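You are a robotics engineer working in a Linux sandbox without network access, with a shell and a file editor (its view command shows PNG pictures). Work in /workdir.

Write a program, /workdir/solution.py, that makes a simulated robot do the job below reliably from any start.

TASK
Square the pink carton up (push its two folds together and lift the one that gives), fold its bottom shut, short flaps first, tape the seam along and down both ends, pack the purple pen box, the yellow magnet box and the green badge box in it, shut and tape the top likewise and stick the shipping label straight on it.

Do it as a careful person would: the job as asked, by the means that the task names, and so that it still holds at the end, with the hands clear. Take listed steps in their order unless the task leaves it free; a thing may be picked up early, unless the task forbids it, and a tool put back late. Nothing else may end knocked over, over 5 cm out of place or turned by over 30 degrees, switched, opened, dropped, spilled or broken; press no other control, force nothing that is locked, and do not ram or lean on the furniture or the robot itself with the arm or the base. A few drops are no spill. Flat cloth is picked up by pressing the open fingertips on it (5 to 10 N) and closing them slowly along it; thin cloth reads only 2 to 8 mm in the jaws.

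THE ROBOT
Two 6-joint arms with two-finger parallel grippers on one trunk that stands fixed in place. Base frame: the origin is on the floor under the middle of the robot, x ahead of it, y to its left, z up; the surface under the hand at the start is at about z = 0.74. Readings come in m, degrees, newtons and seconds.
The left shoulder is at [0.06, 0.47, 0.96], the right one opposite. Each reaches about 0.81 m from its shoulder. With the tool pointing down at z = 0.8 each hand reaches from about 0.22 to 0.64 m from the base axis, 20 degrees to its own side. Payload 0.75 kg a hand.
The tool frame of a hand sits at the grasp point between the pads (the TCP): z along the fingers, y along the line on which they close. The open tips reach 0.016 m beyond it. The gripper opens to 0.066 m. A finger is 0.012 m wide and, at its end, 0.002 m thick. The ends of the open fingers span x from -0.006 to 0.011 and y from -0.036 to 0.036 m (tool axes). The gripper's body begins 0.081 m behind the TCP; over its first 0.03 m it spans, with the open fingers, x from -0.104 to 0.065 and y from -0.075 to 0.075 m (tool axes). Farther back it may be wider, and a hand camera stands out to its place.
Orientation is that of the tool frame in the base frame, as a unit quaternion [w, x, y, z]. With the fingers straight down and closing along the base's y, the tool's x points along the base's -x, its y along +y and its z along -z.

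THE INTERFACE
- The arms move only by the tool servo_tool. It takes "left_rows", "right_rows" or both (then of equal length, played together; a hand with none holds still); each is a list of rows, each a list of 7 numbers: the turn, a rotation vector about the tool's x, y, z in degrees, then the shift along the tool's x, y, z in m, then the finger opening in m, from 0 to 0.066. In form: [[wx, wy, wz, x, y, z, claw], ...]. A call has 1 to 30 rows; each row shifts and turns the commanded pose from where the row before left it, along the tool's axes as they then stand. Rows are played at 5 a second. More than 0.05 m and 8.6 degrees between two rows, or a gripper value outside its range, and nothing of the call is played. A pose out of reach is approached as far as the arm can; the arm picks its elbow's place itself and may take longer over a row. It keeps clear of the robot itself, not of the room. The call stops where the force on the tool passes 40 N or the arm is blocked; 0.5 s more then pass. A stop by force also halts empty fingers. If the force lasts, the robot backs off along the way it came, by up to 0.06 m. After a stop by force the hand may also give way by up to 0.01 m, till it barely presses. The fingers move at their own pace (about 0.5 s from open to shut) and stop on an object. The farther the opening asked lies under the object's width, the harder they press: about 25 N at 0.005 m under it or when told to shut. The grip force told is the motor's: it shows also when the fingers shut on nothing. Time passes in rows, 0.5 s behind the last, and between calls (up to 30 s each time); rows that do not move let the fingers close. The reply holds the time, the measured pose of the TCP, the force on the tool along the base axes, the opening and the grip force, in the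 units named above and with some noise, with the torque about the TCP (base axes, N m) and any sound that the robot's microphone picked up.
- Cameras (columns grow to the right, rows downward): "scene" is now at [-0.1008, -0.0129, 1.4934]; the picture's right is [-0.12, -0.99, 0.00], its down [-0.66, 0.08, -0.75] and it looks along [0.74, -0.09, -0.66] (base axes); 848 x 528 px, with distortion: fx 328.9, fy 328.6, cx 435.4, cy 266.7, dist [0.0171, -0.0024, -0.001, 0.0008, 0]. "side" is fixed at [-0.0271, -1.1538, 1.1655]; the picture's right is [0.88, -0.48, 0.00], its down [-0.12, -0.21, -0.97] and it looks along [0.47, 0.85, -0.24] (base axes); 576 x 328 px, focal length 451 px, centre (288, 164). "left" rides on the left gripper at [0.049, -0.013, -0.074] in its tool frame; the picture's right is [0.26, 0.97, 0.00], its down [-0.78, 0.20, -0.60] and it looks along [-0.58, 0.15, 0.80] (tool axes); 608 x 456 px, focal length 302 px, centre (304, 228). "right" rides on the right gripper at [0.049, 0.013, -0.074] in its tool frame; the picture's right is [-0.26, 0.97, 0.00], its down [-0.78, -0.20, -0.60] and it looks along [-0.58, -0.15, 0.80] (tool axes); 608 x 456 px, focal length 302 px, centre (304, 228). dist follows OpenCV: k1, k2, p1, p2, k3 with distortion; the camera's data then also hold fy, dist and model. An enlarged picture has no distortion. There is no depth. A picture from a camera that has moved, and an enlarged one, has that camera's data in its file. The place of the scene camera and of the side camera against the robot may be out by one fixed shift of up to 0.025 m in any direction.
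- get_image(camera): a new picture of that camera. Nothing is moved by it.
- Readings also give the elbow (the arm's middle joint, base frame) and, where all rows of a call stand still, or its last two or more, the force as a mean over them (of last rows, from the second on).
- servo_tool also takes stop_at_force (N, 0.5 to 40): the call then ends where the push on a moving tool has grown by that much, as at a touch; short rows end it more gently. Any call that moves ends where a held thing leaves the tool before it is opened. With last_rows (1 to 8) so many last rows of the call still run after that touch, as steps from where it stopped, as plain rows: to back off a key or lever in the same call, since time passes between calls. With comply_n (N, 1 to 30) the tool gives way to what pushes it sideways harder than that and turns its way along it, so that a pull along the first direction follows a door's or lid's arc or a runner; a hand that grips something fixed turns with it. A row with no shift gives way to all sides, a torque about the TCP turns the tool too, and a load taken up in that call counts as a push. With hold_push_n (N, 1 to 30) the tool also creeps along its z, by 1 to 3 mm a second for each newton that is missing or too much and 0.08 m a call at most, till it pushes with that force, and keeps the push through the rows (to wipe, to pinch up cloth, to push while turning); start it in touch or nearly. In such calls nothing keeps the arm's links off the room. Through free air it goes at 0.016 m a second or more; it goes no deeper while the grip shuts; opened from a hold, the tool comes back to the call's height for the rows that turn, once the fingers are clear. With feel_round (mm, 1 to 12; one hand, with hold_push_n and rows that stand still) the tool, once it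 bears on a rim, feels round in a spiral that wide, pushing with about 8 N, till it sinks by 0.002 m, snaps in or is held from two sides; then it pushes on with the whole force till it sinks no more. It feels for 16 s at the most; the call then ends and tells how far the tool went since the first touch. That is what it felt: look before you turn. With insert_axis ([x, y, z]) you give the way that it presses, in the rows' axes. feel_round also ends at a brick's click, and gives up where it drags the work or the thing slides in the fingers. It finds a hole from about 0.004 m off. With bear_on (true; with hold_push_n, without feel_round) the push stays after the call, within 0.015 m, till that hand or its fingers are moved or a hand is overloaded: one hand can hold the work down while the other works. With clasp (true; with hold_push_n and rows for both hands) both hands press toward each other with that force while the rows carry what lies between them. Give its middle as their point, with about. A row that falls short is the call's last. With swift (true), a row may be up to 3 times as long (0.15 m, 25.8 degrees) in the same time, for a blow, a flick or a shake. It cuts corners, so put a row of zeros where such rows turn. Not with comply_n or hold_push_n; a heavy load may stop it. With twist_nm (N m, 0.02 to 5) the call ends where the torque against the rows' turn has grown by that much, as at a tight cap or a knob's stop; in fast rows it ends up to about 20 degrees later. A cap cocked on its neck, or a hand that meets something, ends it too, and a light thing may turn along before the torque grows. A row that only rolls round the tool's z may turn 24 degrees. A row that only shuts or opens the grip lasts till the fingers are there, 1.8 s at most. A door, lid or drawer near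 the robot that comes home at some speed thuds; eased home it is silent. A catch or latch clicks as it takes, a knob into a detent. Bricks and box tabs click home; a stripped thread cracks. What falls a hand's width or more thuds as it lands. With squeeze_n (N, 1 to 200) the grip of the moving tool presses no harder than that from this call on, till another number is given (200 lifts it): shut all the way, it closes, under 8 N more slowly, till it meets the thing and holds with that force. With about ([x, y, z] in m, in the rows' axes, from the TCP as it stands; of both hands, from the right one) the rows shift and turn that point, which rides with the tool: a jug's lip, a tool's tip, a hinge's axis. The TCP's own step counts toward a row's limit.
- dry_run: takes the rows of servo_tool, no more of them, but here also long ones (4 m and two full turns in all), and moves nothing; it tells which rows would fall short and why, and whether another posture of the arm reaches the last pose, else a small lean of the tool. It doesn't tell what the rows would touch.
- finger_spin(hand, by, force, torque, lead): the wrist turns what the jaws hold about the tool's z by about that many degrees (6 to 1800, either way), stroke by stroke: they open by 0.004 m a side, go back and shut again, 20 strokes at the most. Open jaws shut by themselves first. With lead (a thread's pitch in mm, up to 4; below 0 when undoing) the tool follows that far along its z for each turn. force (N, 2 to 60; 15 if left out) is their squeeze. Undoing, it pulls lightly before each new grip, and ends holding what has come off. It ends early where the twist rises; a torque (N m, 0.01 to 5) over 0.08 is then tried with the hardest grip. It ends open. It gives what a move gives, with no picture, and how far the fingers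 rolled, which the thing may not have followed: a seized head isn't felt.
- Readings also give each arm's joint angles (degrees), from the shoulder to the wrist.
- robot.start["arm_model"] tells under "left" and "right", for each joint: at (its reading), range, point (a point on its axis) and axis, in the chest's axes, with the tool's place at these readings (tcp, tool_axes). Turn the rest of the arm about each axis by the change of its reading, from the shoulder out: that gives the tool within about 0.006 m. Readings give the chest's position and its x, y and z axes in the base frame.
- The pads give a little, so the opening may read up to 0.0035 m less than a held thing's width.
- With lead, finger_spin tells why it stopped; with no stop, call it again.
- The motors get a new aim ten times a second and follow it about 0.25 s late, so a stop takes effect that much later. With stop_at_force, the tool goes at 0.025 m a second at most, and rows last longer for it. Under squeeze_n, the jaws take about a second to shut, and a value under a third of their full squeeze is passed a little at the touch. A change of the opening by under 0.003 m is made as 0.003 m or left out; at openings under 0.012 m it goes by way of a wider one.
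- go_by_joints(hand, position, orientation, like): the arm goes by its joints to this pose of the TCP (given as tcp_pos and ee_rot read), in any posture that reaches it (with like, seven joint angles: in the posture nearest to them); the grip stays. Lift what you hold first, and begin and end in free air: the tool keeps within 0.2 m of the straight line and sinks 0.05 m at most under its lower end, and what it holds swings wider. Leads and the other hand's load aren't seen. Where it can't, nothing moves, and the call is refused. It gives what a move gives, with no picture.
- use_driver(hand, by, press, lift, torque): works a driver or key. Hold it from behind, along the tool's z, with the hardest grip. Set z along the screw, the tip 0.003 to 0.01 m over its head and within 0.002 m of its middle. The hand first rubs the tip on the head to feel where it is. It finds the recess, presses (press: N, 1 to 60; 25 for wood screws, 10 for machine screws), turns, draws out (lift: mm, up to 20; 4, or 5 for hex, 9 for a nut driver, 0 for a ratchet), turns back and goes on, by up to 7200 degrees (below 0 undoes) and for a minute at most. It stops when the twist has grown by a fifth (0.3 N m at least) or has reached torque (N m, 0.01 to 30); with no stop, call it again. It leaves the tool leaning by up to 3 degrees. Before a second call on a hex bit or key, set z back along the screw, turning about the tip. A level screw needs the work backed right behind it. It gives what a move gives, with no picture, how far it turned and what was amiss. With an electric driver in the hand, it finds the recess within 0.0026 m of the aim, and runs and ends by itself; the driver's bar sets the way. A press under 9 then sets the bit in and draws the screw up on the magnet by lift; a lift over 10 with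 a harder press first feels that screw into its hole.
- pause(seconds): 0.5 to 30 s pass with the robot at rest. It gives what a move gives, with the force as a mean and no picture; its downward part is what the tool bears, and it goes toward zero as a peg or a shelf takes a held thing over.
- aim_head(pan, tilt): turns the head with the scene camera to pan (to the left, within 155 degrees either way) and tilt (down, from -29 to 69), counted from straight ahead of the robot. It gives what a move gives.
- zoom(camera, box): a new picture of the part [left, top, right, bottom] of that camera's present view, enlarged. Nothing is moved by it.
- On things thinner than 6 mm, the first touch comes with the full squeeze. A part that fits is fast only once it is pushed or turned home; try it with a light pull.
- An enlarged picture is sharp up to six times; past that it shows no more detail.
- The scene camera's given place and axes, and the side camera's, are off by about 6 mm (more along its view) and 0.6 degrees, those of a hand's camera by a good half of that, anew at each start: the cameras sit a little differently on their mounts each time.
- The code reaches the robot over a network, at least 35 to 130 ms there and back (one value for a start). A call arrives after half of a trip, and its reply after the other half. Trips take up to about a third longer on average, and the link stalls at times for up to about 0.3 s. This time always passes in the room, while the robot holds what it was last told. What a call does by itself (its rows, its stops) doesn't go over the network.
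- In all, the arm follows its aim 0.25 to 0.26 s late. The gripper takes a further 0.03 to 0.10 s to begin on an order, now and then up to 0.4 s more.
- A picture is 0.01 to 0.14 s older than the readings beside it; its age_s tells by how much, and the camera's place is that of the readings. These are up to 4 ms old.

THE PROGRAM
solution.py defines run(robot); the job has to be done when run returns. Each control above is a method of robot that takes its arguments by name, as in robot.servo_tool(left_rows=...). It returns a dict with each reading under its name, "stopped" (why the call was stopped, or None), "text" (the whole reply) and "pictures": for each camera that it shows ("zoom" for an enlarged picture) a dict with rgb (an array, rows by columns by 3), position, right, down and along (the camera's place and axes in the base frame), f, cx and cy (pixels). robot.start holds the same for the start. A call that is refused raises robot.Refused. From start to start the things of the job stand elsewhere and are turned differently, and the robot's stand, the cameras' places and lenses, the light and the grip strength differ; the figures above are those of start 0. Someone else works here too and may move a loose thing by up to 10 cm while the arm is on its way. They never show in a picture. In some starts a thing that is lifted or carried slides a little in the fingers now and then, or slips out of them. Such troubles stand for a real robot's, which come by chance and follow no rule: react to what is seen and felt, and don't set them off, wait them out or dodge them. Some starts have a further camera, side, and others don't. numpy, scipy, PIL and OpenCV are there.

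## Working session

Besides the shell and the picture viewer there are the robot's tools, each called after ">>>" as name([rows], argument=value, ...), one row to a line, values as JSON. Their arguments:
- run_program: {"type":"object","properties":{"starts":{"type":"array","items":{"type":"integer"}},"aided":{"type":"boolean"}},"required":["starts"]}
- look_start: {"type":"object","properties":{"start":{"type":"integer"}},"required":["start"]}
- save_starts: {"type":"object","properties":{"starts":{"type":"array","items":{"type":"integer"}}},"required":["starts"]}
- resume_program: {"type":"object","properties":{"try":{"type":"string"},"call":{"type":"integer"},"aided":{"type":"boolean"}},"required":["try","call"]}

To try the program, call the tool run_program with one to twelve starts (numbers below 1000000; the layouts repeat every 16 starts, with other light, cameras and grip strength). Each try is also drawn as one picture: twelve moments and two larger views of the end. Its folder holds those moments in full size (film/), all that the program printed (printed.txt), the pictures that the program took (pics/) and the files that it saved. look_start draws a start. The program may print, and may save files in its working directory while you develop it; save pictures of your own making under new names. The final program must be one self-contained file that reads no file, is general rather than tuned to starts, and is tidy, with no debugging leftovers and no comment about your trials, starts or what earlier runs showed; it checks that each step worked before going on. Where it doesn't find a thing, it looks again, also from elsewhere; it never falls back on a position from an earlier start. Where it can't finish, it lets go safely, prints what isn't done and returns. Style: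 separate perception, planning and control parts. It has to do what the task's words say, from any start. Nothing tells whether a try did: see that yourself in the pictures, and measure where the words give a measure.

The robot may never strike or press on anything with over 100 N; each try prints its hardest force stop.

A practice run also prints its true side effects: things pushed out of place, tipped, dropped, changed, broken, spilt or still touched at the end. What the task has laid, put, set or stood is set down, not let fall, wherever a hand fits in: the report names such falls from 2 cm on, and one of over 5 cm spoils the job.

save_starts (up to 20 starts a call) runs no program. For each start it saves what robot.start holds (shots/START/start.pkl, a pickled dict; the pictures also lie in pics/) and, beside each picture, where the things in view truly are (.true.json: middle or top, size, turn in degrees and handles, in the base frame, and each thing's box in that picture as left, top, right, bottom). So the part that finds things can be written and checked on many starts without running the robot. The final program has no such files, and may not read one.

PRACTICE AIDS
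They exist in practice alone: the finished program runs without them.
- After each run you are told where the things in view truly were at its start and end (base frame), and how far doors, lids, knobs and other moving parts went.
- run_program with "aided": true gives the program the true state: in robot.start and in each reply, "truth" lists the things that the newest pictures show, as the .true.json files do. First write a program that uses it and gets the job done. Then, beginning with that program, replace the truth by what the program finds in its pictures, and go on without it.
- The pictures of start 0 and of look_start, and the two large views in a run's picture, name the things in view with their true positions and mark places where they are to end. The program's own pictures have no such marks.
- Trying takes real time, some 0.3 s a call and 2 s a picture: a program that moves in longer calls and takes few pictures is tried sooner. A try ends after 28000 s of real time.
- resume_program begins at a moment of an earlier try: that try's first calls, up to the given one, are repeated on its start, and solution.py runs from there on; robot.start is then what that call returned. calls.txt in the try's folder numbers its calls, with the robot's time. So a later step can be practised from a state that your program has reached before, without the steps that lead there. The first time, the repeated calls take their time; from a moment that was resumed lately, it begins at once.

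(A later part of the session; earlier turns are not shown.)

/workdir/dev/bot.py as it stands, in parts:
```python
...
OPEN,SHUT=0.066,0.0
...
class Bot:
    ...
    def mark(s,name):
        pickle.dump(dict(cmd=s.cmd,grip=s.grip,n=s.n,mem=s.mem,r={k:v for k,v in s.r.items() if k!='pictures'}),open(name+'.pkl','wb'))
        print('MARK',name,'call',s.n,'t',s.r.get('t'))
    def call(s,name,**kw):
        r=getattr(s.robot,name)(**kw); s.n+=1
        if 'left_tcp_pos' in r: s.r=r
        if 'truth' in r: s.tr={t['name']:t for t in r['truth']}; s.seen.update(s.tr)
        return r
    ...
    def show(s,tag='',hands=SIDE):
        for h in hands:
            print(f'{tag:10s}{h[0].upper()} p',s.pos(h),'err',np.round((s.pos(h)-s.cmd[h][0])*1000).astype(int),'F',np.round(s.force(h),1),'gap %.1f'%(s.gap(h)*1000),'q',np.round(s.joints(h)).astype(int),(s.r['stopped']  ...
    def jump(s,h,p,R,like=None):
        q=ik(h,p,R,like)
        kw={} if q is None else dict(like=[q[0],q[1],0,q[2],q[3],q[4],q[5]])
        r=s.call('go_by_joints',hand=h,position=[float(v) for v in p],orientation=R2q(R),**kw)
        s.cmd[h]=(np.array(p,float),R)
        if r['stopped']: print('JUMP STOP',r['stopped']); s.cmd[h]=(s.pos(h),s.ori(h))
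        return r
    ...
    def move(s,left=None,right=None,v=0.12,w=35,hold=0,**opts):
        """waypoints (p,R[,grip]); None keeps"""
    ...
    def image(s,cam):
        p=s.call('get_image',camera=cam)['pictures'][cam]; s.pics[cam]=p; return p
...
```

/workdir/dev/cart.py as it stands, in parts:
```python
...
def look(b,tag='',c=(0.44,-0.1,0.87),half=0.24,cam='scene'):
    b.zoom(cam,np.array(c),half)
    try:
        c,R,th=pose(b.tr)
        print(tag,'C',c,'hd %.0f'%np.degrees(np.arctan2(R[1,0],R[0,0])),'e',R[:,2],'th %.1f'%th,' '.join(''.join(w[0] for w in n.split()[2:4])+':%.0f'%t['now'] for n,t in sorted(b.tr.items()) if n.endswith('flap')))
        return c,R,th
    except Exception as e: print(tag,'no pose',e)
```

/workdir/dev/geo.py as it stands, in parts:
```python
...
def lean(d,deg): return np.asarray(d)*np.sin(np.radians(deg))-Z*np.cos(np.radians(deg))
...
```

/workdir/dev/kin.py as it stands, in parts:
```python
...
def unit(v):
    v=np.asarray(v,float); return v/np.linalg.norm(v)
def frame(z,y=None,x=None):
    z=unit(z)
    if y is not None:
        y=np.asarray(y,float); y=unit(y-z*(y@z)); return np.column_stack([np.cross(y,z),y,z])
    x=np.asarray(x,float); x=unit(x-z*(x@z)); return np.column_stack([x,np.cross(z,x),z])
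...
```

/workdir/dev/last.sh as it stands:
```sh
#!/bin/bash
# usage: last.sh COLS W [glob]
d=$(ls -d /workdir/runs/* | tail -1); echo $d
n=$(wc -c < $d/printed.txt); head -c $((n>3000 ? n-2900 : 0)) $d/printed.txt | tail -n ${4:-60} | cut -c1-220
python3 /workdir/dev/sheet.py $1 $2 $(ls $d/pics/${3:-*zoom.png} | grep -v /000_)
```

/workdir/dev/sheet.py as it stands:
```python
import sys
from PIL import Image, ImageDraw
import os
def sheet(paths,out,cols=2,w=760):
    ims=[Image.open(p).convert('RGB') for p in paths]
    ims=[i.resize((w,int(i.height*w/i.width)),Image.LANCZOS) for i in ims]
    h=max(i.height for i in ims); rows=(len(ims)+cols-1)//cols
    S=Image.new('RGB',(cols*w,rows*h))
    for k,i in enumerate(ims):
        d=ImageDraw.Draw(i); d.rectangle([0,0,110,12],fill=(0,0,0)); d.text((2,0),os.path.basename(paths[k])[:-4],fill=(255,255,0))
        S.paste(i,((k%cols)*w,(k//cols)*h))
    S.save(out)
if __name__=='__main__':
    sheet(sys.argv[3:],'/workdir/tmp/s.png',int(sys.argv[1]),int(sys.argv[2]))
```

View /workdir/tmp/s.png

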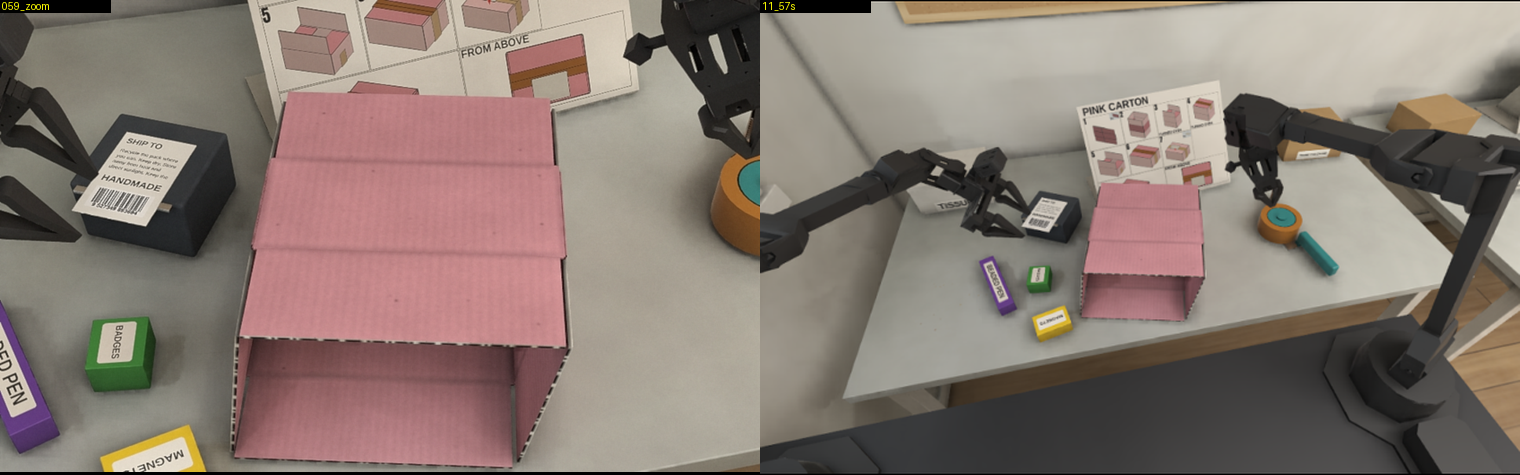

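```bash
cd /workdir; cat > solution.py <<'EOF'
import sys; sys.path.insert(0,'/workdir/dev')
from cart import *
def run(robot):
    b=Bot(robot,'/workdir/runs/026_start11/free.pkl')
    b.image('scene'); c,Rc,th=look(b,'start')
    u=Rc[:,0]; u=unit(u*[1,1,0])
    sg={'left':-1,'right':1}
    def hand(h,c,Rb,out,tilt):
        """Rb: body turn from lying pose"""
        d=-sg[h]*u; R=Rb@frame(lean(d,90-tilt),x=-Z); tip=c+Rb@(sg[h]*u*(0.122+out))
        return tip-R[:,2]*0.016,R,0.05
    c0=c+Z*0.012
    I=np.eye(3)
    for h in SIDE:
        p,R,g=hand(h,c0+Z*0.1,I,0.05,30); print(h,ik(h,p,R,[0,0,0,0,0,-145])); b.jump(h,p,R,[0,30,80,0,0,-145])
    b.show('pre')
    b.move(**{h:hand(h,c0,I,0.025,30) for h in SIDE},hold=1); b.show('near'); look(b,'near')
    b.move(**{h:hand(h,c0,I,-0.018,30) for h in SIDE},v=0.04,hold=2); b.show('clasp'); look(b,'clasp')
    c1=np.array([0.44,-0.1,0.94]); Ry=rot(Z,-90-np.degrees(np.arctan2(u[1],u[0])))
    b.move(**{h:[hand(h,c0+Z*0.04,I,-0.018,25),hand(h,c1,Ry,-0.018,0)] for h in SIDE},v=0.08,w=25,hold=2); b.show('lift'); look(b,'lift')
    b.move(**{h:hand(h,c1,rot(Y,90)@Ry,-0.018,0) for h in SIDE},v=0.08,w=30,hold=2); b.show('roll'); look(b,'roll')
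    c2=c1*[1,1,0]+Z*0.878
    b.move(**{h:hand(h,c2,rot(Y,90)@Ry,-0.018,0) for h in SIDE},v=0.05,hold=2); b.show('down'); look(b,'down')
    b.move(**{h:hand(h,c2,rot(Y,90)@Ry,0.04,0) for h in SIDE},v=0.05,hold=2); b.show('off'); look(b,'off')
    b.mark('stood')
EOF
```

```text
(no output)
```

>>> resume_program(try="026_start11", call=48, aided=true)

```text
start 11: the program ran to its end; ended at 78 s after 16 calls; force stops 0; side effects: none; picture: runs/027_start11/film.png
truly, at the start (base frame, m): pink carton middle [0.461, -0.084, 0.742], turned -97.0 degrees; purple pen box middle [0.489, 0.245, 0.755], turned -160.0 degrees; pink carton inside top [0.417, -0.079, 0.828], turned -97.0 degrees; yellow magnet box middle [0.353, 0.112, 0.756], turned 101.0 degrees; green badge box middle [0.497, 0.152, 0.758], turned 174.0 degrees; shipping label middle [0.648, 0.115, 0.815], turned -118.0 degrees; pink carton front bottom flap middle [0.368, -0.073, 0.742], turned to 0.0 degrees (shut 90.0, open 0.0); pink carton left bottom flap middle [0.376, -0.038, 0.749], turned to 0.0 degrees (shut 90.0, open 0.0); pink carton back bottom flap middle [0.347, -0.241, 0.752], turned to 0.0 degrees (shut 90.0, open 0.0); pink carton left wall middle [0.466, -0.05, 0.749], turned to 2.0 degrees (shut 90.0, open 0.0); pink carton back wall middle [0.44, -0.253, 0.752], turned to 178.0 degrees (shut 90.0, open 0.0); pink carton left top flap middle [0.555, -0.061, 0.749], turned to 0.0 degrees (shut 90.0, open 0.0); pink carton front top flap middle [0.554, -0.096, 0.742], turned to 0.0 degrees (shut 90.0, open 0.0); pink carton back top flap middle [0.533, -0.265, 0.752], turned to 0.0 degrees (shut 90.0, open 0.0)
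truly, at the end (base frame, m): pink carton middle [0.466, -0.045, 0.742], turned -88.0 degrees; purple pen box middle [0.489, 0.245, 0.755], turned -160.0 degrees; pink carton inside top [0.422, -0.047, 0.828], turned -88.0 degrees; yellow magnet box middle [0.352, 0.118, 0.756], turned 103.0 degrees; green badge box middle [0.481, 0.143, 0.758], turned 173.0 degrees; shipping label middle [0.648, 0.115, 0.815], turned -118.0 degrees; pink carton left wall middle [0.463, 0.042, 0.822], turned to 65.9 degrees (shut 90.0, open 0.0); pink carton left bottom flap middle [0.373, 0.038, 0.822], turned to 0.9 degrees (shut 90.0, open 0.0); pink carton right wall middle [0.472, -0.202, 0.821], turned to 65.9 degrees (shut 90.0, open 0.0); pink carton right bottom flap middle [0.382, -0.204, 0.821], turned to 1.0 degrees (shut 90.0, open 0.0); pink carton left top flap middle [0.553, 0.044, 0.822], turned to 1.3 degrees (shut 90.0, open 0.0); pink carton right top flap middle [0.562, -0.198, 0.82], turned to 0.1 degrees (shut 90.0, open 0.0); pink carton back wall middle [0.469, -0.115, 0.901], turned to 114.1 degrees (shut 90.0, open 0.0); pink carton back bottom flap middle [0.375, -0.118, 0.901], turned to -0.1 degrees (shut 90.0, open 0.0); pink carton front bottom flap middle [0.372, -0.049, 0.742], turned to 0.5 degrees (shut 90.0, open 0.0); pink carton back top flap middle [0.563, -0.111, 0.901], turned to -1.0 degrees (shut 90.0, open 0.0)
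truly, parts that move: pink carton front bottom flap turns from 90 (shut) to 0 (open) degrees: 0 at the start, 0 to 1.1 on the way, 0.5 at the end; pink carton left bottom flap turns from 90 (shut) to 0 (open) degrees: 0 at the start, 0 to 2.2 on the way, 0.9 at the end; pink carton back bottom flap turns from 90 (shut) to 0 (open) degrees: 0 at the start, -0.1 to 0.1 on the way, -0.1 at the end; pink carton left wall turns from 90 (shut) to 0 (open) degrees: 2 at the start, 2 to 135 on the way, 65.9 at the end; pink carton back wall turns from 90 (shut) to 0 (open) degrees: 178 at the start, 45 to 178 on the way, 114.1 at the end; pink carton left top flap turns from 90 (shut) to 0 (open) degrees: 0 at the start, 0 to 6.5 on the way, 1.3 at the end; pink carton front top flap turns from 90 (shut) to 0 (open) degrees: 0 at the start, 0 to 0.2 on the way, 0.1 at the end; pink carton back top flap turns from 90 (shut) to 0 (open) degrees: 0 at the start, -3.3 to 0 on the way, -1 at the end
start C [ 0.462 -0.106  0.827] hd -104 e [-0.969  0.246 -0.001] th 80.7 bb:-0 bt:-1 lb:1 lt:1 rb:-0 rt:0
left [ 24.897  44.588  61.753  62.939  72.899 -99.339]
right [   3.05     6.675  126.102   76.927   58.081 -124.351]
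pre       L p [0.506 0.077 0.935] err [ -2   2 -12] F [-3.6  1.9  1.3] gap 66.1 q [ 25  45  63  62  73 -99] 
pre       R p [ 0.414 -0.284  0.938] err [-3  1 -9] F [ 2.9  0.7 -0.6] gap 66.1 q [   3    8  126   77   58 -124] 
near      L p [0.498 0.056 0.836] err [ -4   5 -11] F [-1.9  1.5  1.2] gap 50.0 q [  27   55   64   67   66 -109] 
near      R p [ 0.42  -0.264  0.841] err [-3 -2 -7] F [-2.5 -0.6  1.6] gap 50.0 q [   7   25  127   92   54 -146] 
near C [ 0.463 -0.106  0.827] hd -104 e [-0.969  0.246 -0.002] th 80.7 bb:-0 bt:-1 fb:1 lb:1 lt:1 rb:-0 rt:0
clasp     L p [0.496 0.02  0.836] err [  4  11 -11] F [-2.8  4.8  2. ] gap 50.0 q [  31   58   58   67   63 -105] 
clasp     R p [ 0.43  -0.227  0.84 ] err [-3 -7 -8] F [-3.5 -3.6  0.9] gap 50.0 q [  13   26  124   96   50 -144] 
clasp C [ 0.46  -0.111  0.859] hd -105 e [-0.966  0.257  0.002] th 53.0 bb:-0 bt:-1 fb:1 ft:0 lb:1 lt:1 rb:-0 rt:0
lift      L p [0.443 0.024 0.919] err [  3   4 -21] F [ 2.5 -0.9 -2.5] gap 50.0 q [  33   42   94  114   66 -139] 
lift      R p [ 0.438 -0.221  0.932] err [-2 -1 -8] F [-2.1 -0.9  0.6] gap 50.0 q [   8   32  113   96   85 -144] 
lift C [ 0.462 -0.093  0.886] hd -92 e [-0.999  0.038 -0.   ] th 51.3 bb:-0 bt:-1 fb:1 ft:0 lb:1 lt:1 rb:-0 rt:0
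roll      L p [0.443 0.025 0.921] err [  3   4 -19] F [ 3.  -0.1 -1.7] gap 50.0 q [ 33  42  94 115  66 -50] 
roll      R p [ 0.439 -0.222  0.932] err [-1 -2 -8] F [-0.8 -0.9 -0.3] gap 50.0 q [  7  32 113  96  85 -55] 
roll C [ 0.472 -0.087  0.888] hd -84 e [-0.995 -0.104 -0.002] th 48.9 bb:-0 bt:-1 fb:1 lb:1 lt:1 rb:0 rt:0
down      L p [0.442 0.025 0.871] err [ 2  4 -7] F [-2.   2.1  3.2] gap 49.7 q [ 33  49  92 117  69 -56] 
down      R p [ 0.435 -0.224  0.87 ] err [-5 -4 -8] F [-2.5 -2.4  1.4] gap 50.0 q [  7  42 112  96  86 -63] 
down C [ 0.471 -0.086  0.856] hd -87 e [-0.998 -0.056  0.001] th 31.2 bb:-0 fb:1 ft:0 lb:1 lt:1 rb:1 rt:0
off       L p [0.436 0.078 0.861] err [ -4   0 -17] F [ 2.2 -1.4 -2.2] gap 50.0 q [ 27  48 100 113  75 -58] 
off       R p [ 0.437 -0.276  0.871] err [-3  2 -7] F [-0.9  0.1  0.7] gap 50.0 q [ -1  42 112  89  90 -63] 
off C [ 0.468 -0.08   0.821] hd -88 e [-0.999 -0.036 -0.002] th 65.9 bb:-0 bt:-1 fb:0 lb:1 lt:1 rb:1 rt:0
MARK stood call 64 t 77.6
```

```bash
cd /workdir; dev/last.sh 3 510 | tail -1
```

```text
/workdir/runs/027_start11
```

View /workdir/tmp/s.png

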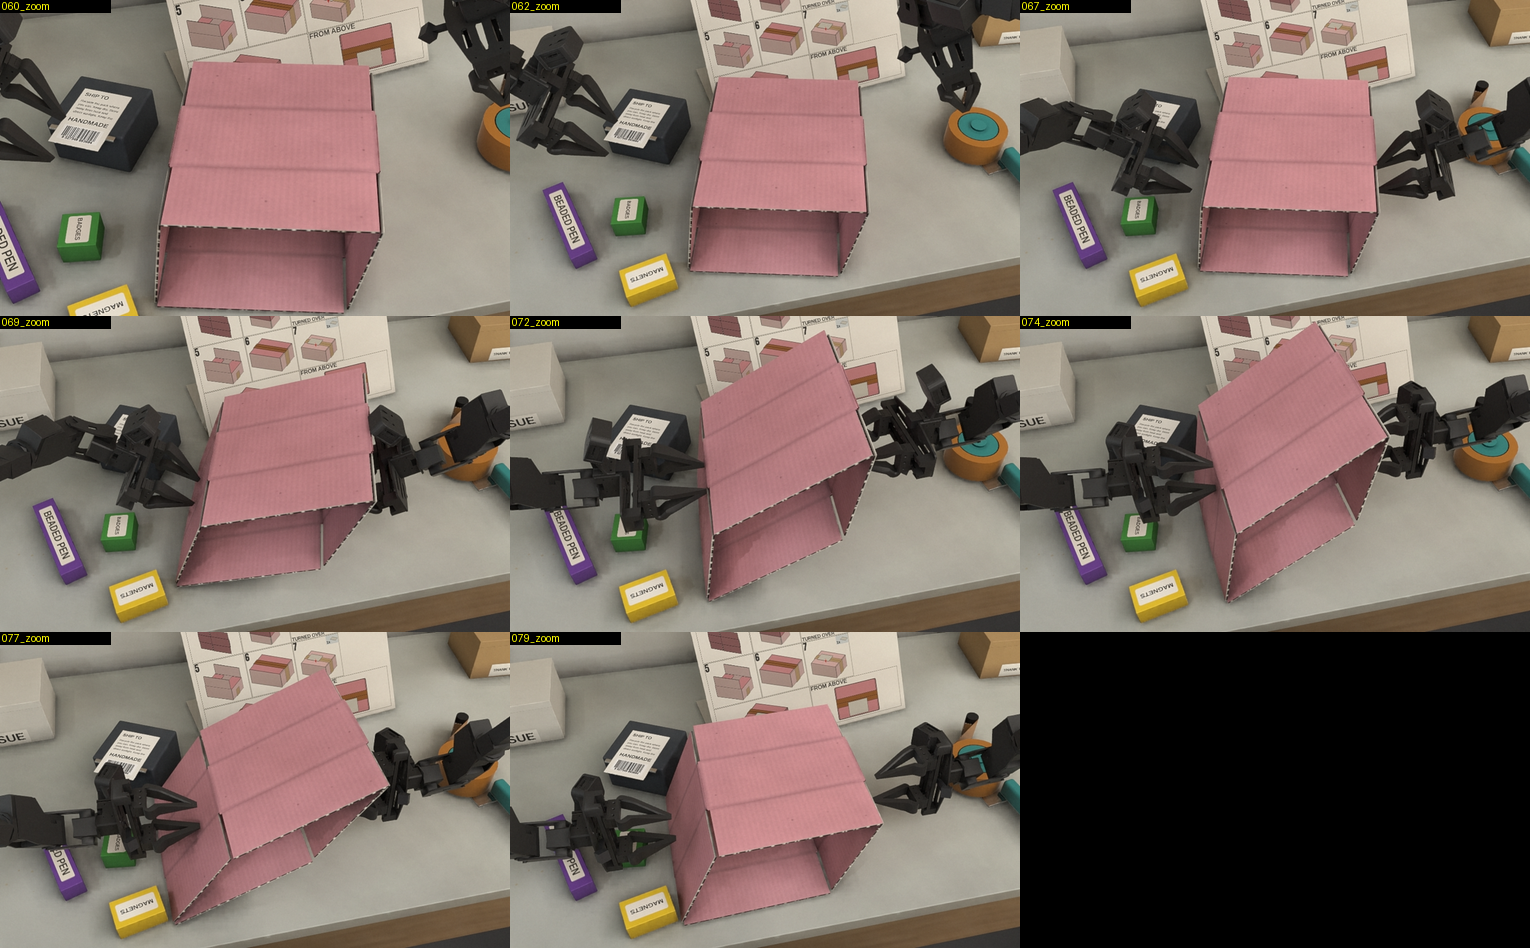

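```bash
cd /workdir
cat > solution.py <<'EOF'
import sys; sys.path.insert(0,'/workdir/dev')
from cart import *
def run(robot):
    b=Bot(robot,'/workdir/runs/026_start11/free.pkl')
    b.image('scene'); c,Rc,th=look(b,'start')
    u=Rc[:,0]; u=unit(u*[1,1,0])
    sg={'left':-1,'right':1}
    def hand(h,c,Rb,out,tilt):
        d=-sg[h]*u; R=Rb@frame(lean(d,90-tilt),x=-Z); tip=c+Rb@(sg[h]*u*(0.122+out))
        return tip-R[:,2]*0.016,R,0.05
    c0=c+Z*0.012
    I=np.eye(3)
    for h in SIDE:
        p,R,g=hand(h,c0+Z*0.1,I,0.05,15); b.jump(h,p,R,[0,30,80,0,0,-145])
    b.move(**{h:hand(h,c0,I,0.025,15) for h in SIDE},hold=1); b.show('near'); look(b,'near')
    for o in (0.0,-0.006,-0.012,-0.018):
        b.move(**{h:hand(h,c0,I,o,15) for h in SIDE},v=0.04,hold=2); b.show('o%.3f'%o); look(b,'t%.1f'%b.r['t'])
        b.call('pause',seconds=2); look(b,'t%.1f'%b.r['t'])
    b.image('right'); b.image('left')
EOF
```

```text
(no output)
```

>>> resume_program(try="026_start11", call=48, aided=true)

```text
start 11: the program ran to its end; ended at 81 s after 24 calls; force stops 0; side effects: order carton right is still touched; order carton left is still touched; picture: runs/028_start11/film.png
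truly, at the start (base frame, m): pink carton middle [0.461, -0.084, 0.742], turned -97.0 degrees; purple pen box middle [0.489, 0.245, 0.755], turned -160.0 degrees; pink carton inside top [0.417, -0.079, 0.828], turned -97.0 degrees; yellow magnet box middle [0.353, 0.112, 0.756], turned 101.0 degrees; green badge box middle [0.497, 0.152, 0.758], turned 174.0 degrees; shipping label middle [0.648, 0.115, 0.815], turned -118.0 degrees; pink carton front bottom flap middle [0.368, -0.073, 0.742], turned to 0.0 degrees (shut 90.0, open 0.0); pink carton left bottom flap middle [0.376, -0.038, 0.749], turned to 0.0 degrees (shut 90.0, open 0.0); pink carton back bottom flap middle [0.347, -0.241, 0.752], turned to 0.0 degrees (shut 90.0, open 0.0); pink carton left wall middle [0.466, -0.05, 0.749], turned to 2.0 degrees (shut 90.0, open 0.0); pink carton back wall middle [0.44, -0.253, 0.752], turned to 178.0 degrees (shut 90.0, open 0.0); pink carton left top flap middle [0.555, -0.061, 0.749], turned to 0.0 degrees (shut 90.0, open 0.0); pink carton front top flap middle [0.554, -0.096, 0.742], turned to 0.0 degrees (shut 90.0, open 0.0); pink carton back top flap middle [0.533, -0.265, 0.752], turned to 0.0 degrees (shut 90.0, open 0.0)
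truly, at the end (base frame, m): pink carton middle [0.481, -0.099, 0.742], turned -105.0 degrees; purple pen box middle [0.489, 0.245, 0.755], turned -160.0 degrees; yellow magnet box middle [0.352, 0.118, 0.756], turned 103.0 degrees; green badge box middle [0.481, 0.143, 0.758], turned 173.0 degrees; shipping label middle [0.648, 0.115, 0.815], turned -118.0 degrees; pink carton left wall middle [0.512, 0.016, 0.829], turned to 88.2 degrees (shut 90.0, open 0.0); pink carton right wall middle [0.448, -0.219, 0.829], turned to 88.2 degrees (shut 90.0, open 0.0); pink carton left bottom flap middle [0.425, 0.039, 0.829], turned to 1.3 degrees (shut 90.0, open 0.0); pink carton right bottom flap middle [0.361, -0.195, 0.828], turned to -0.0 degrees (shut 90.0, open 0.0); pink carton right top flap middle [0.534, -0.242, 0.828], turned to 0.1 degrees (shut 90.0, open 0.0); pink carton left top flap middle [0.599, -0.008, 0.829], turned to 1.3 degrees (shut 90.0, open 0.0); pink carton back wall middle [0.479, -0.104, 0.915], turned to 91.8 degrees (shut 90.0, open 0.0); pink carton back bottom flap middle [0.389, -0.079, 0.915], turned to -0.1 degrees (shut 90.0, open 0.0); pink carton front bottom flap middle [0.39, -0.074, 0.742], turned to 1.0 degrees (shut 90.0, open 0.0); label feeder middle [0.671, 0.103, 0.777], turned -118.0 degrees; pink carton back top flap middle [0.57, -0.128, 0.916], turned to -1.2 degrees (shut 90.0, open 0.0)
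truly, parts that move: pink carton front bottom flap turns from 90 (shut) to 0 (open) degrees: 0 at the start, 0 to 1 on the way, 1 at the end; pink carton left bottom flap turns from 90 (shut) to 0 (open) degrees: 0 at the start, 0 to 1.3 on the way, 1.3 at the end; pink carton back bottom flap turns from 90 (shut) to 0 (open) degrees: 0 at the start, -0.1 to 0 on the way, -0.1 at the end; pink carton left wall turns from 90 (shut) to 0 (open) degrees: 2 at the start, 2 to 88.2 on the way, 88.2 at the end; pink carton back wall turns from 90 (shut) to 0 (open) degrees: 178 at the start, 91.8 to 178 on the way, 91.8 at the end; pink carton left top flap turns from 90 (shut) to 0 (open) degrees: 0 at the start, 0 to 1.3 on the way, 1.3 at the end; pink carton front top flap turns from 90 (shut) to 0 (open) degrees: 0 at the start, 0 to 0.1 on the way, 0.1 at the end; pink carton back top flap turns from 90 (shut) to 0 (open) degrees: 0 at the start, -1.2 to 0 on the way, -1.2 at the end
start C [ 0.462 -0.106  0.827] hd -104 e [-0.969  0.246 -0.001] th 80.7 bb:-0 bt:-1 lb:1 lt:1 rb:-0 rt:0
near      L p [0.498 0.057 0.831] err [ -5   5 -13] F [-3.2  2.2  1.6] gap 50.0 q [  25   60   64   82   73 -121] 
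near      R p [ 0.42  -0.265  0.837] err [-2 -2 -6] F [-2.2 -0.4  1.9] gap 50.0 q [   3   34  127  101   70 -160] 
near C [ 0.463 -0.106  0.827] hd -104 e [-0.969  0.246 -0.002] th 80.7 bb:-0 bt:-1 fb:1 lb:1 lt:1 rb:-0 rt:0
o0.000    L p [0.498 0.037 0.831] err [  2   9 -13] F [-3.1  4.8  1.7] gap 50.0 q [  27   62   61   83   71 -119] 
o0.000    R p [ 0.427 -0.247  0.838] err [-1 -9 -6] F [-3.3 -3.7  1.3] gap 50.0 q [   6   34  126  105   68 -159] 
t66.2 C [ 0.466 -0.105  0.828] hd -104 e [-0.969  0.245 -0.001] th 80.9 bb:-0 bt:-1 fb:1 ft:0 lb:1 lt:1 rb:-0 rt:0
t68.8 C [ 0.467 -0.105  0.828] hd -104 e [-0.969  0.246 -0.001] th 81.0 bb:-0 bt:-1 fb:1 ft:0 lb:1 lt:1 rb:-0 rt:0
o-0.006   L p [0.502 0.038 0.831] err [  8  17 -13] F [-3.2  7.6  2.6] gap 50.0 q [  27   62   61   83   70 -119] 
o-0.006   R p [ 0.431 -0.245  0.839] err [  1 -12  -5] F [-4.  -5.9  2.1] gap 50.0 q [   7   34  125  106   68 -159] 
t70.0 C [ 0.471 -0.103  0.828] hd -105 e [-0.968  0.251  0.001] th 82.8 bb:-0 bt:-1 fb:1 ft:0 lb:1 lt:1 rb:-0 rt:0
t72.7 C [ 0.471 -0.103  0.828] hd -105 e [-0.968  0.253  0.001] th 83.0 bb:-0 bt:-1 fb:1 ft:0 lb:1 lt:1 rb:-0 rt:0
o-0.012   L p [0.507 0.038 0.831] err [ 14  22 -13] F [-3.  10.   2.1] gap 50.0 q [  27   62   60   83   70 -118] 
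o-0.012   R p [ 0.434 -0.244  0.839] err [  3 -17  -5] F [-4.  -8.4  3.2] gap 50.0 q [   7   34  125  106   67 -159] 
t73.9 C [ 0.475 -0.102  0.828] hd -105 e [-0.967  0.256 -0.   ] th 84.7 bb:-0 bt:-1 fb:1 ft:0 lb:1 lt:1 rb:-0 rt:0
t76.5 C [ 0.475 -0.102  0.828] hd -105 e [-0.966  0.259  0.002] th 85.0 bb:-0 bt:-1 fb:1 ft:0 lb:1 lt:1 rb:-0 rt:0
o-0.018   L p [0.513 0.039 0.831] err [ 21  29 -13] F [-3.  13.9  3.2] gap 50.4 q [  26   63   59   83   70 -118] 
o-0.018   R p [ 0.438 -0.242  0.839] err [  5 -21  -5] F [ -4.8 -12.1   4.6] gap 50.0 q [   8   35  125  108   67 -158] 
t77.8 C [ 0.479 -0.101  0.829] hd -105 e [-0.964  0.265  0.001] th 87.9 bb:-0 bt:-1 fb:1 lb:1 lt:1 rb:-0 rt:0
t80.4 C [ 0.48  -0.101  0.829] hd -105 e [-0.964  0.264 -0.003] th 88.2 bb:-0 bt:-1 fb:1 lb:1 lt:1 rb:-0 rt:0
```

```bash
cd /workdir
cat > solution.py <<'EOF'
import sys; sys.path.insert(0,'/workdir/dev')
from cart import *
def run(robot):
    b=Bot(robot,'/workdir/runs/026_start11/free.pkl')
    b.image('scene'); c,Rc,th=look(b,'start')
    u=Rc[:,0]; u=unit(u*[1,1,0])
    sg={'left':-1,'right':1}
    def hand(h,c,Rb,out,tilt):
        d=-sg[h]*u; R=Rb@frame(lean(d,90-tilt),x=-Z); tip=c+Rb@(sg[h]*u*(0.122+out))
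        return tip-R[:,2]*0.016+Z*(0.005 if h=='left' else 0),R,0.05
    c0=c+Z*0.012
    I=np.eye(3)
    for h in SIDE:
        p,R,g=hand(h,c0+Z*0.1,I,0.05,15); b.jump(h,p,R,[0,30,80,0,0,-145])
    b.move(**{h:hand(h,c0,I,0.025,15) for h in SIDE},hold=1)
    o=-0.010
    b.move(**{h:hand(h,c0,I,o,15) for h in SIDE},v=0.04,hold=2); b.show('clasp'); look(b,'clasp')
    c1=np.array([0.44,-0.1,0.945]); Ry=rot(Z,-90-np.degrees(np.arctan2(u[1],u[0])))
    b.move(**{h:[hand(h,c0+Z*0.04,I,o,10),hand(h,c1,Ry,o,0)] for h in SIDE},v=0.08,w=25,hold=2); b.show('lift'); look(b,'lift')
    b.move(**{h:hand(h,c1,rot(Y,90)@Ry,o,0) for h in SIDE},v=0.08,w=30,hold=2); b.show('roll'); look(b,'roll')
    c2=c1*[1,1,0]+Z*0.878
    b.move(**{h:hand(h,c2,rot(Y,90)@Ry,o,0) for h in SIDE},v=0.05,hold=2); b.show('down'); look(b,'down')
    b.move(**{h:hand(h,c2,rot(Y,90)@Ry,0.04,0) for h in SIDE},v=0.05,hold=2); b.show('off'); look(b,'off')
    b.mark('stood')
EOF
```

```text
(no output)
```

>>> resume_program(try="026_start11", call=48, aided=true)

```text
start 11: the program ran to its end; ended at 78 s after 15 calls; force stops 0; side effects: none; picture: runs/029_start11/film.png
truly, at the start (base frame, m): pink carton middle [0.461, -0.084, 0.742], turned -97.0 degrees; purple pen box middle [0.489, 0.245, 0.755], turned -160.0 degrees; pink carton inside top [0.417, -0.079, 0.828], turned -97.0 degrees; yellow magnet box middle [0.353, 0.112, 0.756], turned 101.0 degrees; green badge box middle [0.497, 0.152, 0.758], turned 174.0 degrees; shipping label middle [0.648, 0.115, 0.815], turned -118.0 degrees; pink carton front bottom flap middle [0.368, -0.073, 0.742], turned to 0.0 degrees (shut 90.0, open 0.0); pink carton left bottom flap middle [0.376, -0.038, 0.749],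 turned to 0.0 degrees (shut 90.0, open 0.0); pink carton back bottom flap middle [0.347, -0.241, 0.752], turned to 0.0 degrees (shut 90.0, open 0.0); pink carton left wall middle [0.466, -0.05, 0.749], turned to 2.0 degrees (shut 90.0, open 0.0); pink carton back wall middle [0.44, -0.253, 0.752], turned to 178.0 degrees (shut 90.0, open 0.0); pink carton left top flap middle [0.555, -0.061, 0.749], turned to 0.0 degrees (shut 90.0, open 0.0); pink carton front top flap middle [0.554, -0.096, 0.742], turned to 0.0 degrees (shut 90.0, open 0.0); pink carton back top flap middle [0.533, -0.265, 0.752], turned to 0.0 degrees (shut 90.0, open 0.0)
truly, at the end (base frame, m): pink carton middle [0.351, -0.099, 0.876], turned -93.0 degrees; purple pen box middle [0.489, 0.245, 0.755], turned -160.0 degrees; pink carton inside top [0.437, -0.103, 0.921], turned -93.0 degrees; yellow magnet box middle [0.352, 0.118, 0.756], turned 103.0 degrees; green badge box middle [0.481, 0.143, 0.758], turned 173.0 degrees; shipping label middle [0.648, 0.115, 0.815], turned -118.0 degrees; pink carton right wall middle [0.432, -0.221, 0.876], turned to 92.5 degrees (shut 90.0, open 0.0); pink carton left wall middle [0.443, 0.022, 0.876], turned to 92.5 degrees (shut 90.0, open 0.0); pink carton left top flap middle [0.443, 0.021, 0.787], turned to 1.3 degrees (shut 90.0, open 0.0); pink carton right top flap middle [0.431, -0.221, 0.787], turned to 0.1 degrees (shut 90.0, open 0.0); pink carton right bottom flap middle [0.431, -0.221, 0.966], turned to -0.0 degrees (shut 90.0, open 0.0); pink carton left bottom flap middle [0.443, 0.021, 0.966], turned to 1.3 degrees (shut 90.0, open 0.0); pink carton back wall middle [0.524, -0.1, 0.876], turned to 87.5 degrees (shut 90.0, open 0.0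); pink carton front top flap middle [0.351, -0.099, 0.783], turned to 0.3 degrees (shut 90.0, open 0.0); pink carton back top flap middle [0.524, -0.1, 0.783], turned to 0.4 degrees (shut 90.0, open 0.0); pink carton front bottom flap middle [0.351, -0.099, 0.97], turned to 1.0 degrees (shut 90.0, open 0.0)
truly, parts that move: pink carton front bottom flap turns from 90 (shut) to 0 (open) degrees: 0 at the start, 0 to 1 on the way, 1 at the end; pink carton left bottom flap turns from 90 (shut) to 0 (open) degrees: 0 at the start, 0 to 1.3 on the way, 1.3 at the end; pink carton back bottom flap turns from 90 (shut) to 0 (open) degrees: 0 at the start, -0.1 to 0 on the way, -0.1 at the end; pink carton left wall turns from 90 (shut) to 0 (open) degrees: 2 at the start, 2 to 93.7 on the way, 92.5 at the end; pink carton back wall turns from 90 (shut) to 0 (open) degrees: 178 at the start, 86.3 to 178 on the way, 87.5 at the end; pink carton left top flap turns from 90 (shut) to 0 (open) degrees: 0 at the start, 0 to 1.3 on the way, 1.3 at the end; pink carton front top flap turns from 90 (shut) to 0 (open) degrees: 0 at the start, 0 to 0.3 on the way, 0.3 at the end; pink carton back top flap turns from 90 (shut) to 0 (open) degrees: 0 at the start, -1.2 to 3.2 on the way, 0.4 at the end
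start C [ 0.462 -0.106  0.827] hd -104 e [-0.969  0.246 -0.001] th 80.7 bb:-0 bt:-1 lb:1 lt:1 rb:-0 rt:0
clasp     L p [0.505 0.038 0.836] err [ 12  20 -13] F [-2.5  9.   2. ] gap 50.0 q [  27   62   61   83   70 -118] 
clasp     R p [ 0.433 -0.243  0.837] err [  3 -14  -6] F [-5.  -8.1  3.3] gap 50.0 q [   7   35  125  107   68 -159] 
clasp C [ 0.474 -0.101  0.828] hd -105 e [-0.966  0.257  0.001] th 82.1 bb:-0 bt:-1 fb:1 ft:0 lb:1 lt:1 rb:-0 rt:0
lift      L p [0.454 0.044 0.924] err [ 14  16 -26] F [ 1.2  7.5 -3. ] gap 50.4 q [  30   41   95  112   67 -138] 
lift      R p [ 0.449 -0.245  0.934] err [  9 -17 -11] F [-0.3 -8.6 -0.1] gap 50.4 q [   4   32  114   95   86 -144] 
lift C [ 0.454 -0.1    0.925] hd -91 e [-0.999  0.018  0.027] th 89.2 bb:-0 bt:-1 fb:1 lb:1 lt:1 rb:-0 rt:0
roll      L p [0.456 0.045 0.931] err [ 16  17 -19] F [ 2.5  7.2 -1. ] gap 50.0 q [ 30  40  96 114  67 -49] 
roll      R p [ 0.448 -0.246  0.934] err [  8 -18 -11] F [-0.3 -8.2 -2.3] gap 50.4 q [  4  32 113  95  86 -54] 
roll C [ 0.443 -0.102  0.922] hd -93 e [0.031 0.031 0.999] th 92.5 bb:-0 bt:-1 fb:1 lb:1 lt:1 rb:-0 rt:0
down      L p [0.458 0.045 0.885] err [18 17  2] F [-2.4 11.6  9.4] gap 48.6 q [ 30  48  94 117  71 -55] 
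down      R p [ 0.447 -0.245  0.882] err [  7 -17   4] F [ -3.4 -12.8  12.4] gap 48.3 q [  4  41 112  96  88 -63] 
down C [ 0.444 -0.099  0.876] hd -94 e [-0.001 -0.     1.   ] th 93.7 bb:-0 bt:3 fb:1 lb:1 lt:1 rb:-0 rt:0
off       L p [0.435 0.076 0.865] err [ -5  -2 -18] F [ 2.2 -1.5 -2.2] gap 50.0 q [ 27  47 100 113  75 -58] 
off       R p [ 0.437 -0.276  0.873] err [-3  2 -5] F [-0.9  0.1  1. ] gap 50.0 q [ -1  42 112  89  90 -63] 
off C [ 0.437 -0.1    0.876] hd -93 e [-0.001  0.     1.   ] th 92.5 bt:0 fb:1 ft:0 lb:1 lt:1 rb:-0 rt:0
MARK stood call 63 t 77.6
```

```bash
cd /workdir; dev/last.sh 3 510 | tail -1
```

```text
/workdir/runs/029_start11
```

View /workdir/tmp/s.png

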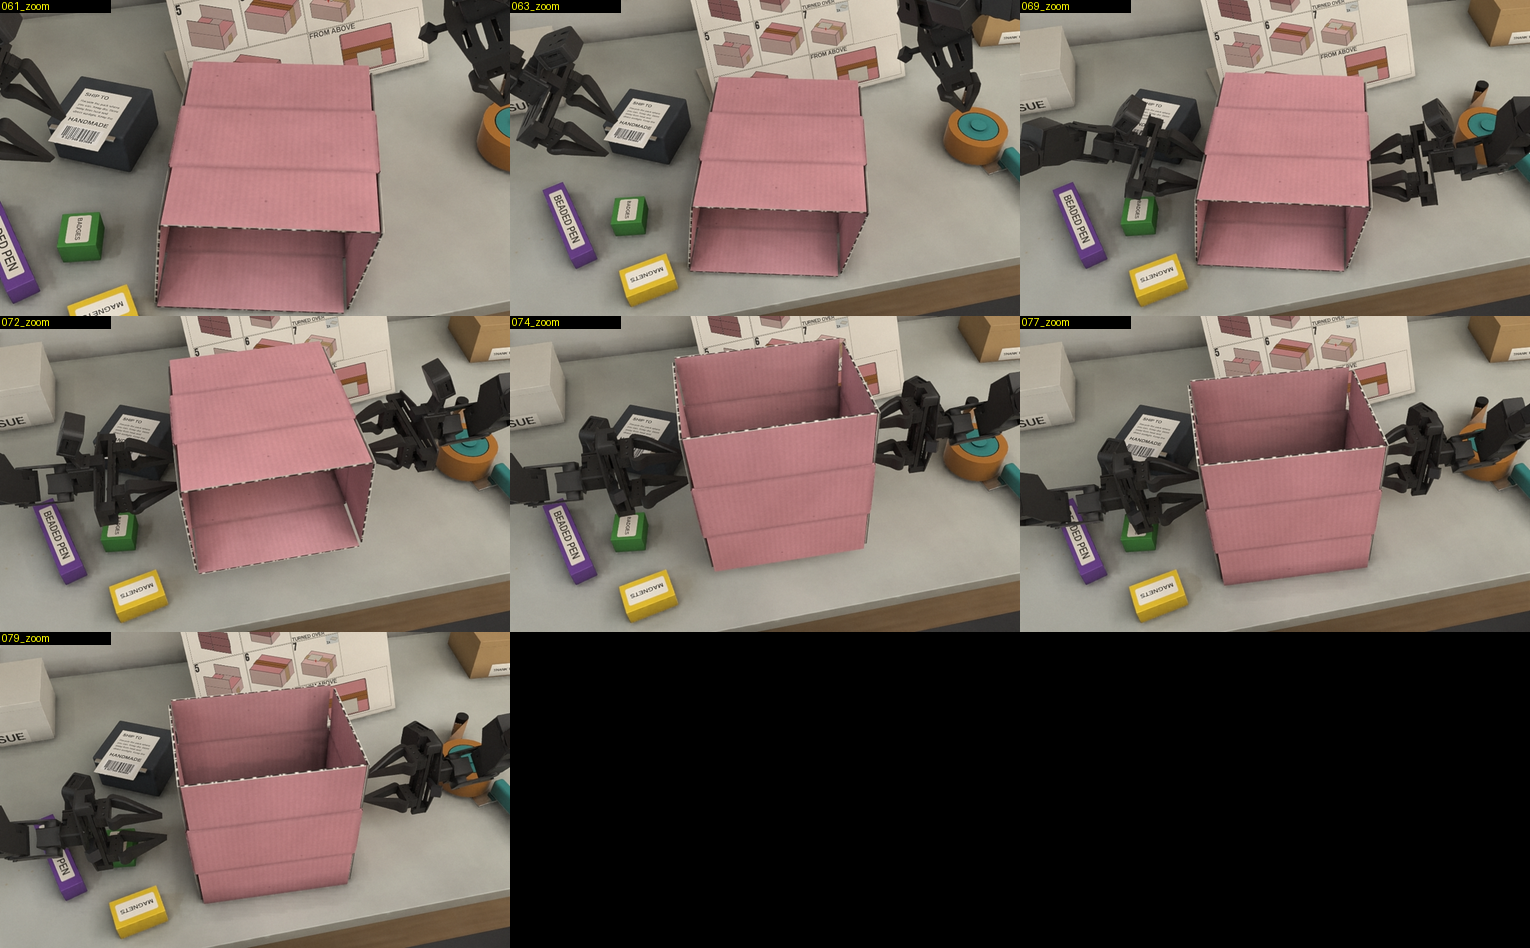

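```bash
cd /workdir
cat > solution.py <<'EOF'
import sys; sys.path.insert(0,'/workdir/dev')
from cart import *
def run(robot):
    b=Bot(robot,'/workdir/runs/029_start11/stood.pkl')
    b.image('scene'); c,Rc,th=look(b,'start')
    u=Rc[:,0]; u=unit(u*[1,1,0])
    sg={'left':-1,'right':1}
    def hand(h,ang,r,tilt,off=0):
        d=-sg[h]*u; R=frame(lean(d,90-tilt),x=-Z); a=np.radians(ang)
        tip=c-d*0.12+Z*0.0465+r*(Z*np.cos(a)+d*np.sin(a))+(off+0.006)*(Z*np.sin(a)-d*np.cos(a))
        return tip-R[:,2]*0.016+Z*(0.014 if h=='left' else 0.008),R,0.05
    b.move(**{h:hand(h,0,0.06,15,0.03) for h in SIDE},hold=1); look(b,'pre')
    for ang,tilt in ((20,20),(45,35),(70,45),(90,55)):
        b.move(**{h:hand(h,ang,0.055,tilt) for h in SIDE},v=0.05,hold=2); b.show('a%d'%ang); look(b,'a%d'%ang)
    b.mark('short90')
    b.move(**{h:[hand(h,60,0.055,45,0.01),hand(h,20,0.07,35,0.03)] for h in SIDE},v=0.05,hold=2); look(b,'rel')
    b.move(**{h:[hand(h,60,0.05,45),hand(h,90,0.045,60),hand(h,115,0.045,65),hand(h,135,0.045,70)] for h in SIDE},v=0.05,hold=2); b.show('over'); look(b,'over')
    b.move(**{h:[hand(h,90,0.045,60),hand(h,20,0.07,35,0.03)] for h in SIDE},v=0.05,hold=2); look(b,'rel')
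    b.mark('short')
EOF
sed -i "s/' '.join(''.join(w\[0\] for w in n.split()\[2:4\])+':%.0f'%t\['now'\] for n,t in sorted(b.tr.items()) if n.endswith('flap'))/' '.join(''.join(w[0] for w in n.split()[2:4])+':%.0f'%t['now'] for n,t in sorted(b.tr.items()) if n.endswith('flap') and abs(t['now'])>2)/" dev/cart.py
```

```text
(no output)
```

>>> resume_program(try="029_start11", call=63, aided=true)

```text
start 11: the program ran to its end; ended at 99 s after 18 calls; force stops 0; side effects: none; picture: runs/030_start11/film.png
truly, at the start (base frame, m): pink carton middle [0.461, -0.084, 0.742], turned -97.0 degrees; purple pen box middle [0.489, 0.245, 0.755], turned -160.0 degrees; pink carton inside top [0.417, -0.079, 0.828], turned -97.0 degrees; yellow magnet box middle [0.353, 0.112, 0.756], turned 101.0 degrees; green badge box middle [0.497, 0.152, 0.758], turned 174.0 degrees; shipping label middle [0.648, 0.115, 0.815], turned -118.0 degrees; pink carton front bottom flap middle [0.368, -0.073, 0.742], turned to 0.0 degrees (shut 90.0, open 0.0); pink carton left bottom flap middle [0.376, -0.038, 0.749], turned to 0.0 degrees (shut 90.0, open 0.0); pink carton back bottom flap middle [0.347, -0.241, 0.752], turned to 0.0 degrees (shut 90.0, open 0.0); pink carton left wall middle [0.466, -0.05, 0.749], turned to 2.0 degrees (shut 90.0, open 0.0); pink carton back wall middle [0.44, -0.253, 0.752], turned to 178.0 degrees (shut 90.0, open 0.0); pink carton left top flap middle [0.555, -0.061, 0.749], turned to 0.0 degrees (shut 90.0, open 0.0); pink carton front top flap middle [0.554, -0.096, 0.742], turned to 0.0 degrees (shut 90.0, open 0.0); pink carton back top flap middle [0.533, -0.265, 0.752], turned to 0.0 degrees (shut 90.0,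 open 0.0)
truly, at the end (base frame, m): pink carton middle [0.347, -0.086, 0.876], turned -92.0 degrees; purple pen box middle [0.489, 0.245, 0.755], turned -160.0 degrees; pink carton inside top [0.434, -0.088, 0.921], turned -92.0 degrees; yellow magnet box middle [0.352, 0.118, 0.756], turned 103.0 degrees; green badge box middle [0.481, 0.143, 0.758], turned 173.0 degrees; shipping label middle [0.648, 0.115, 0.815], turned -118.0 degrees; pink carton left bottom flap middle [0.435, -0.011, 0.933], turned to 76.6 degrees (shut 90.0, open 0.0); pink carton right bottom flap middle [0.433, -0.172, 0.937], turned to 71.8 degrees (shut 90.0, open 0.0); pink carton left wall middle [0.437, 0.031, 0.876], turned to 87.8 degrees (shut 90.0, open 0.0); pink carton right wall middle [0.431, -0.213, 0.876], turned to 87.8 degrees (shut 90.0, open 0.0); pink carton front bottom flap middle [0.348, -0.086, 0.97], turned to 0.9 degrees (shut 90.0, open 0.0); pink carton back bottom flap middle [0.521, -0.096, 0.97], turned to -0.1 degrees (shut 90.0, open 0.0); pink carton back wall middle [0.521, -0.096, 0.876], turned to 92.2 degrees (shut 90.0, open 0.0); pink carton left top flap middle [0.437, 0.03, 0.787], turned to 1.3 degrees (shut 90.0, open 0.0); pink carton right top flap middle [0.431, -0.213, 0.787], turned to 0.1 degrees (shut 90.0, open 0.0); pink carton front top flap middle [0.348, -0.086, 0.783], turned to 0.2 degrees (shut 90.0, open 0.0)
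truly, parts that move: pink carton front bottom flap turns from 90 (shut) to 0 (open) degrees: 0 at the start, 0 to 1 on the way, 0.9 at the end; pink carton left bottom flap turns from 90 (shut) to 0 (open) degrees: 0 at the start, 0 to 127.4 on the way, 76.6 at the end; pink carton back bottom flap turns from 90 (shut) to 0 (open) degrees: 0 at the start, -0.1 to 0 on the way, -0.1 at the end; pink carton left wall turns from 90 (shut) to 0 (open) degrees: 2 at the start, 2 to 93.7 on the way, 87.8 at the end; pink carton back wall turns from 90 (shut) to 0 (open) degrees: 178 at the start, 86.3 to 178 on the way, 92.2 at the end; pink carton left top flap turns from 90 (shut) to 0 (open) degrees: 0 at the start, 0 to 1.3 on the way, 1.3 at the end; pink carton front top flap turns from 90 (shut) to 0 (open) degrees: 0 at the start, 0 to 0.3 on the way, 0.2 at the end; pink carton back top flap turns from 90 (shut) to 0 (open) degrees: 0 at the start, -1.2 to 3.2 on the way, -1 at the end
start C [ 0.437 -0.1    0.876] hd -93 e [-0.001  0.     1.   ] th 92.5 
pre C [ 0.437 -0.099  0.876] hd -93 e [-0.001  0.     1.   ] th 92.5 
a20       L p [0.452 0.035 0.985] err [  9  13 -11] F [-2.6  5.6  0.7] gap 50.0 q [  32   30   87   83   54 -108] 
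a20       R p [ 0.434 -0.232  0.976] err [  3 -11 -14] F [-0.9 -4.8 -0.2] gap 50.0 q [   8   14  114   80   68 -123] 
a20 C [ 0.438 -0.097  0.876] hd -93 e [ 0.002 -0.     1.   ] th 90.4 lb:10 rb:10
a45       L p [0.455 0.015 0.979] err [ 13  17 -11] F [-2.   7.2  2.5] gap 50.0 q [ 36  32  76  57  52 -83] 
a45       R p [ 0.439 -0.215  0.969] err [  7 -17 -14] F [-0.3 -7.3  1.1] gap 50.0 q [  14   12  109   64   58 -106] 
a45 C [ 0.437 -0.095  0.876] hd -93 e [-0.001  0.     1.   ] th 90.2 lb:34 rb:32
a70       L p [ 0.454 -0.002  0.966] err [13 16 -7] F [-1.8  6.8  4.1] gap 50.0 q [ 40  36  66  42  55 -68] 
a70       R p [ 0.442 -0.199  0.961] err [  9 -18  -5] F [-3.6 -8.8  5.4] gap 50.0 q [ 20  13 103  51  55 -93] 
a70 C [ 0.439 -0.094  0.876] hd -92 e [-0.002 -0.     1.   ] th 90.0 lb:62 rb:58
a90       L p [ 0.451 -0.012  0.95 ] err [10 13 -6] F [-2.1  6.   4.6] gap 50.0 q [ 43  41  55  29  62 -57] 
a90       R p [ 0.44  -0.184  0.947] err [  6 -10  -3] F [-2.  -4.8  5.8] gap 50.0 q [ 25  15  99  38  54 -81] 
a90 C [ 0.438 -0.094  0.876] hd -92 e [-0.002 -0.     1.   ] th 90.1 lb:86 rb:88
MARK short90 call 75 t 88.0
rel C [ 0.43  -0.093  0.876] hd -92 e [-0.002 -0.     1.   ] th 89.2 lb:44 rb:45
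over      L p [ 0.435 -0.015  0.918] err [-7 -5 -6] F [-2.9  0.7  2.8] gap 50.0 q [ 48  49  43  15  75 -48] 
over      R p [ 0.428 -0.185  0.916] err [-5  4 -2] F [-1.4  2.   3.1] gap 50.0 q [ 30  18  96  20  57 -67] 
over C [ 0.434 -0.095  0.876] hd -92 e [ 0.002 -0.     1.   ] th 88.6 lb:127 rb:136
rel C [ 0.434 -0.091  0.876] hd -91 e [0.002 0.    1.   ] th 87.8 lb:77 rb:72
MARK short call 81 t 98.9
```

```bash
cd /workdir; dev/last.sh 3 510 | tail -1
```

```text
/workdir/runs/030_start11
```

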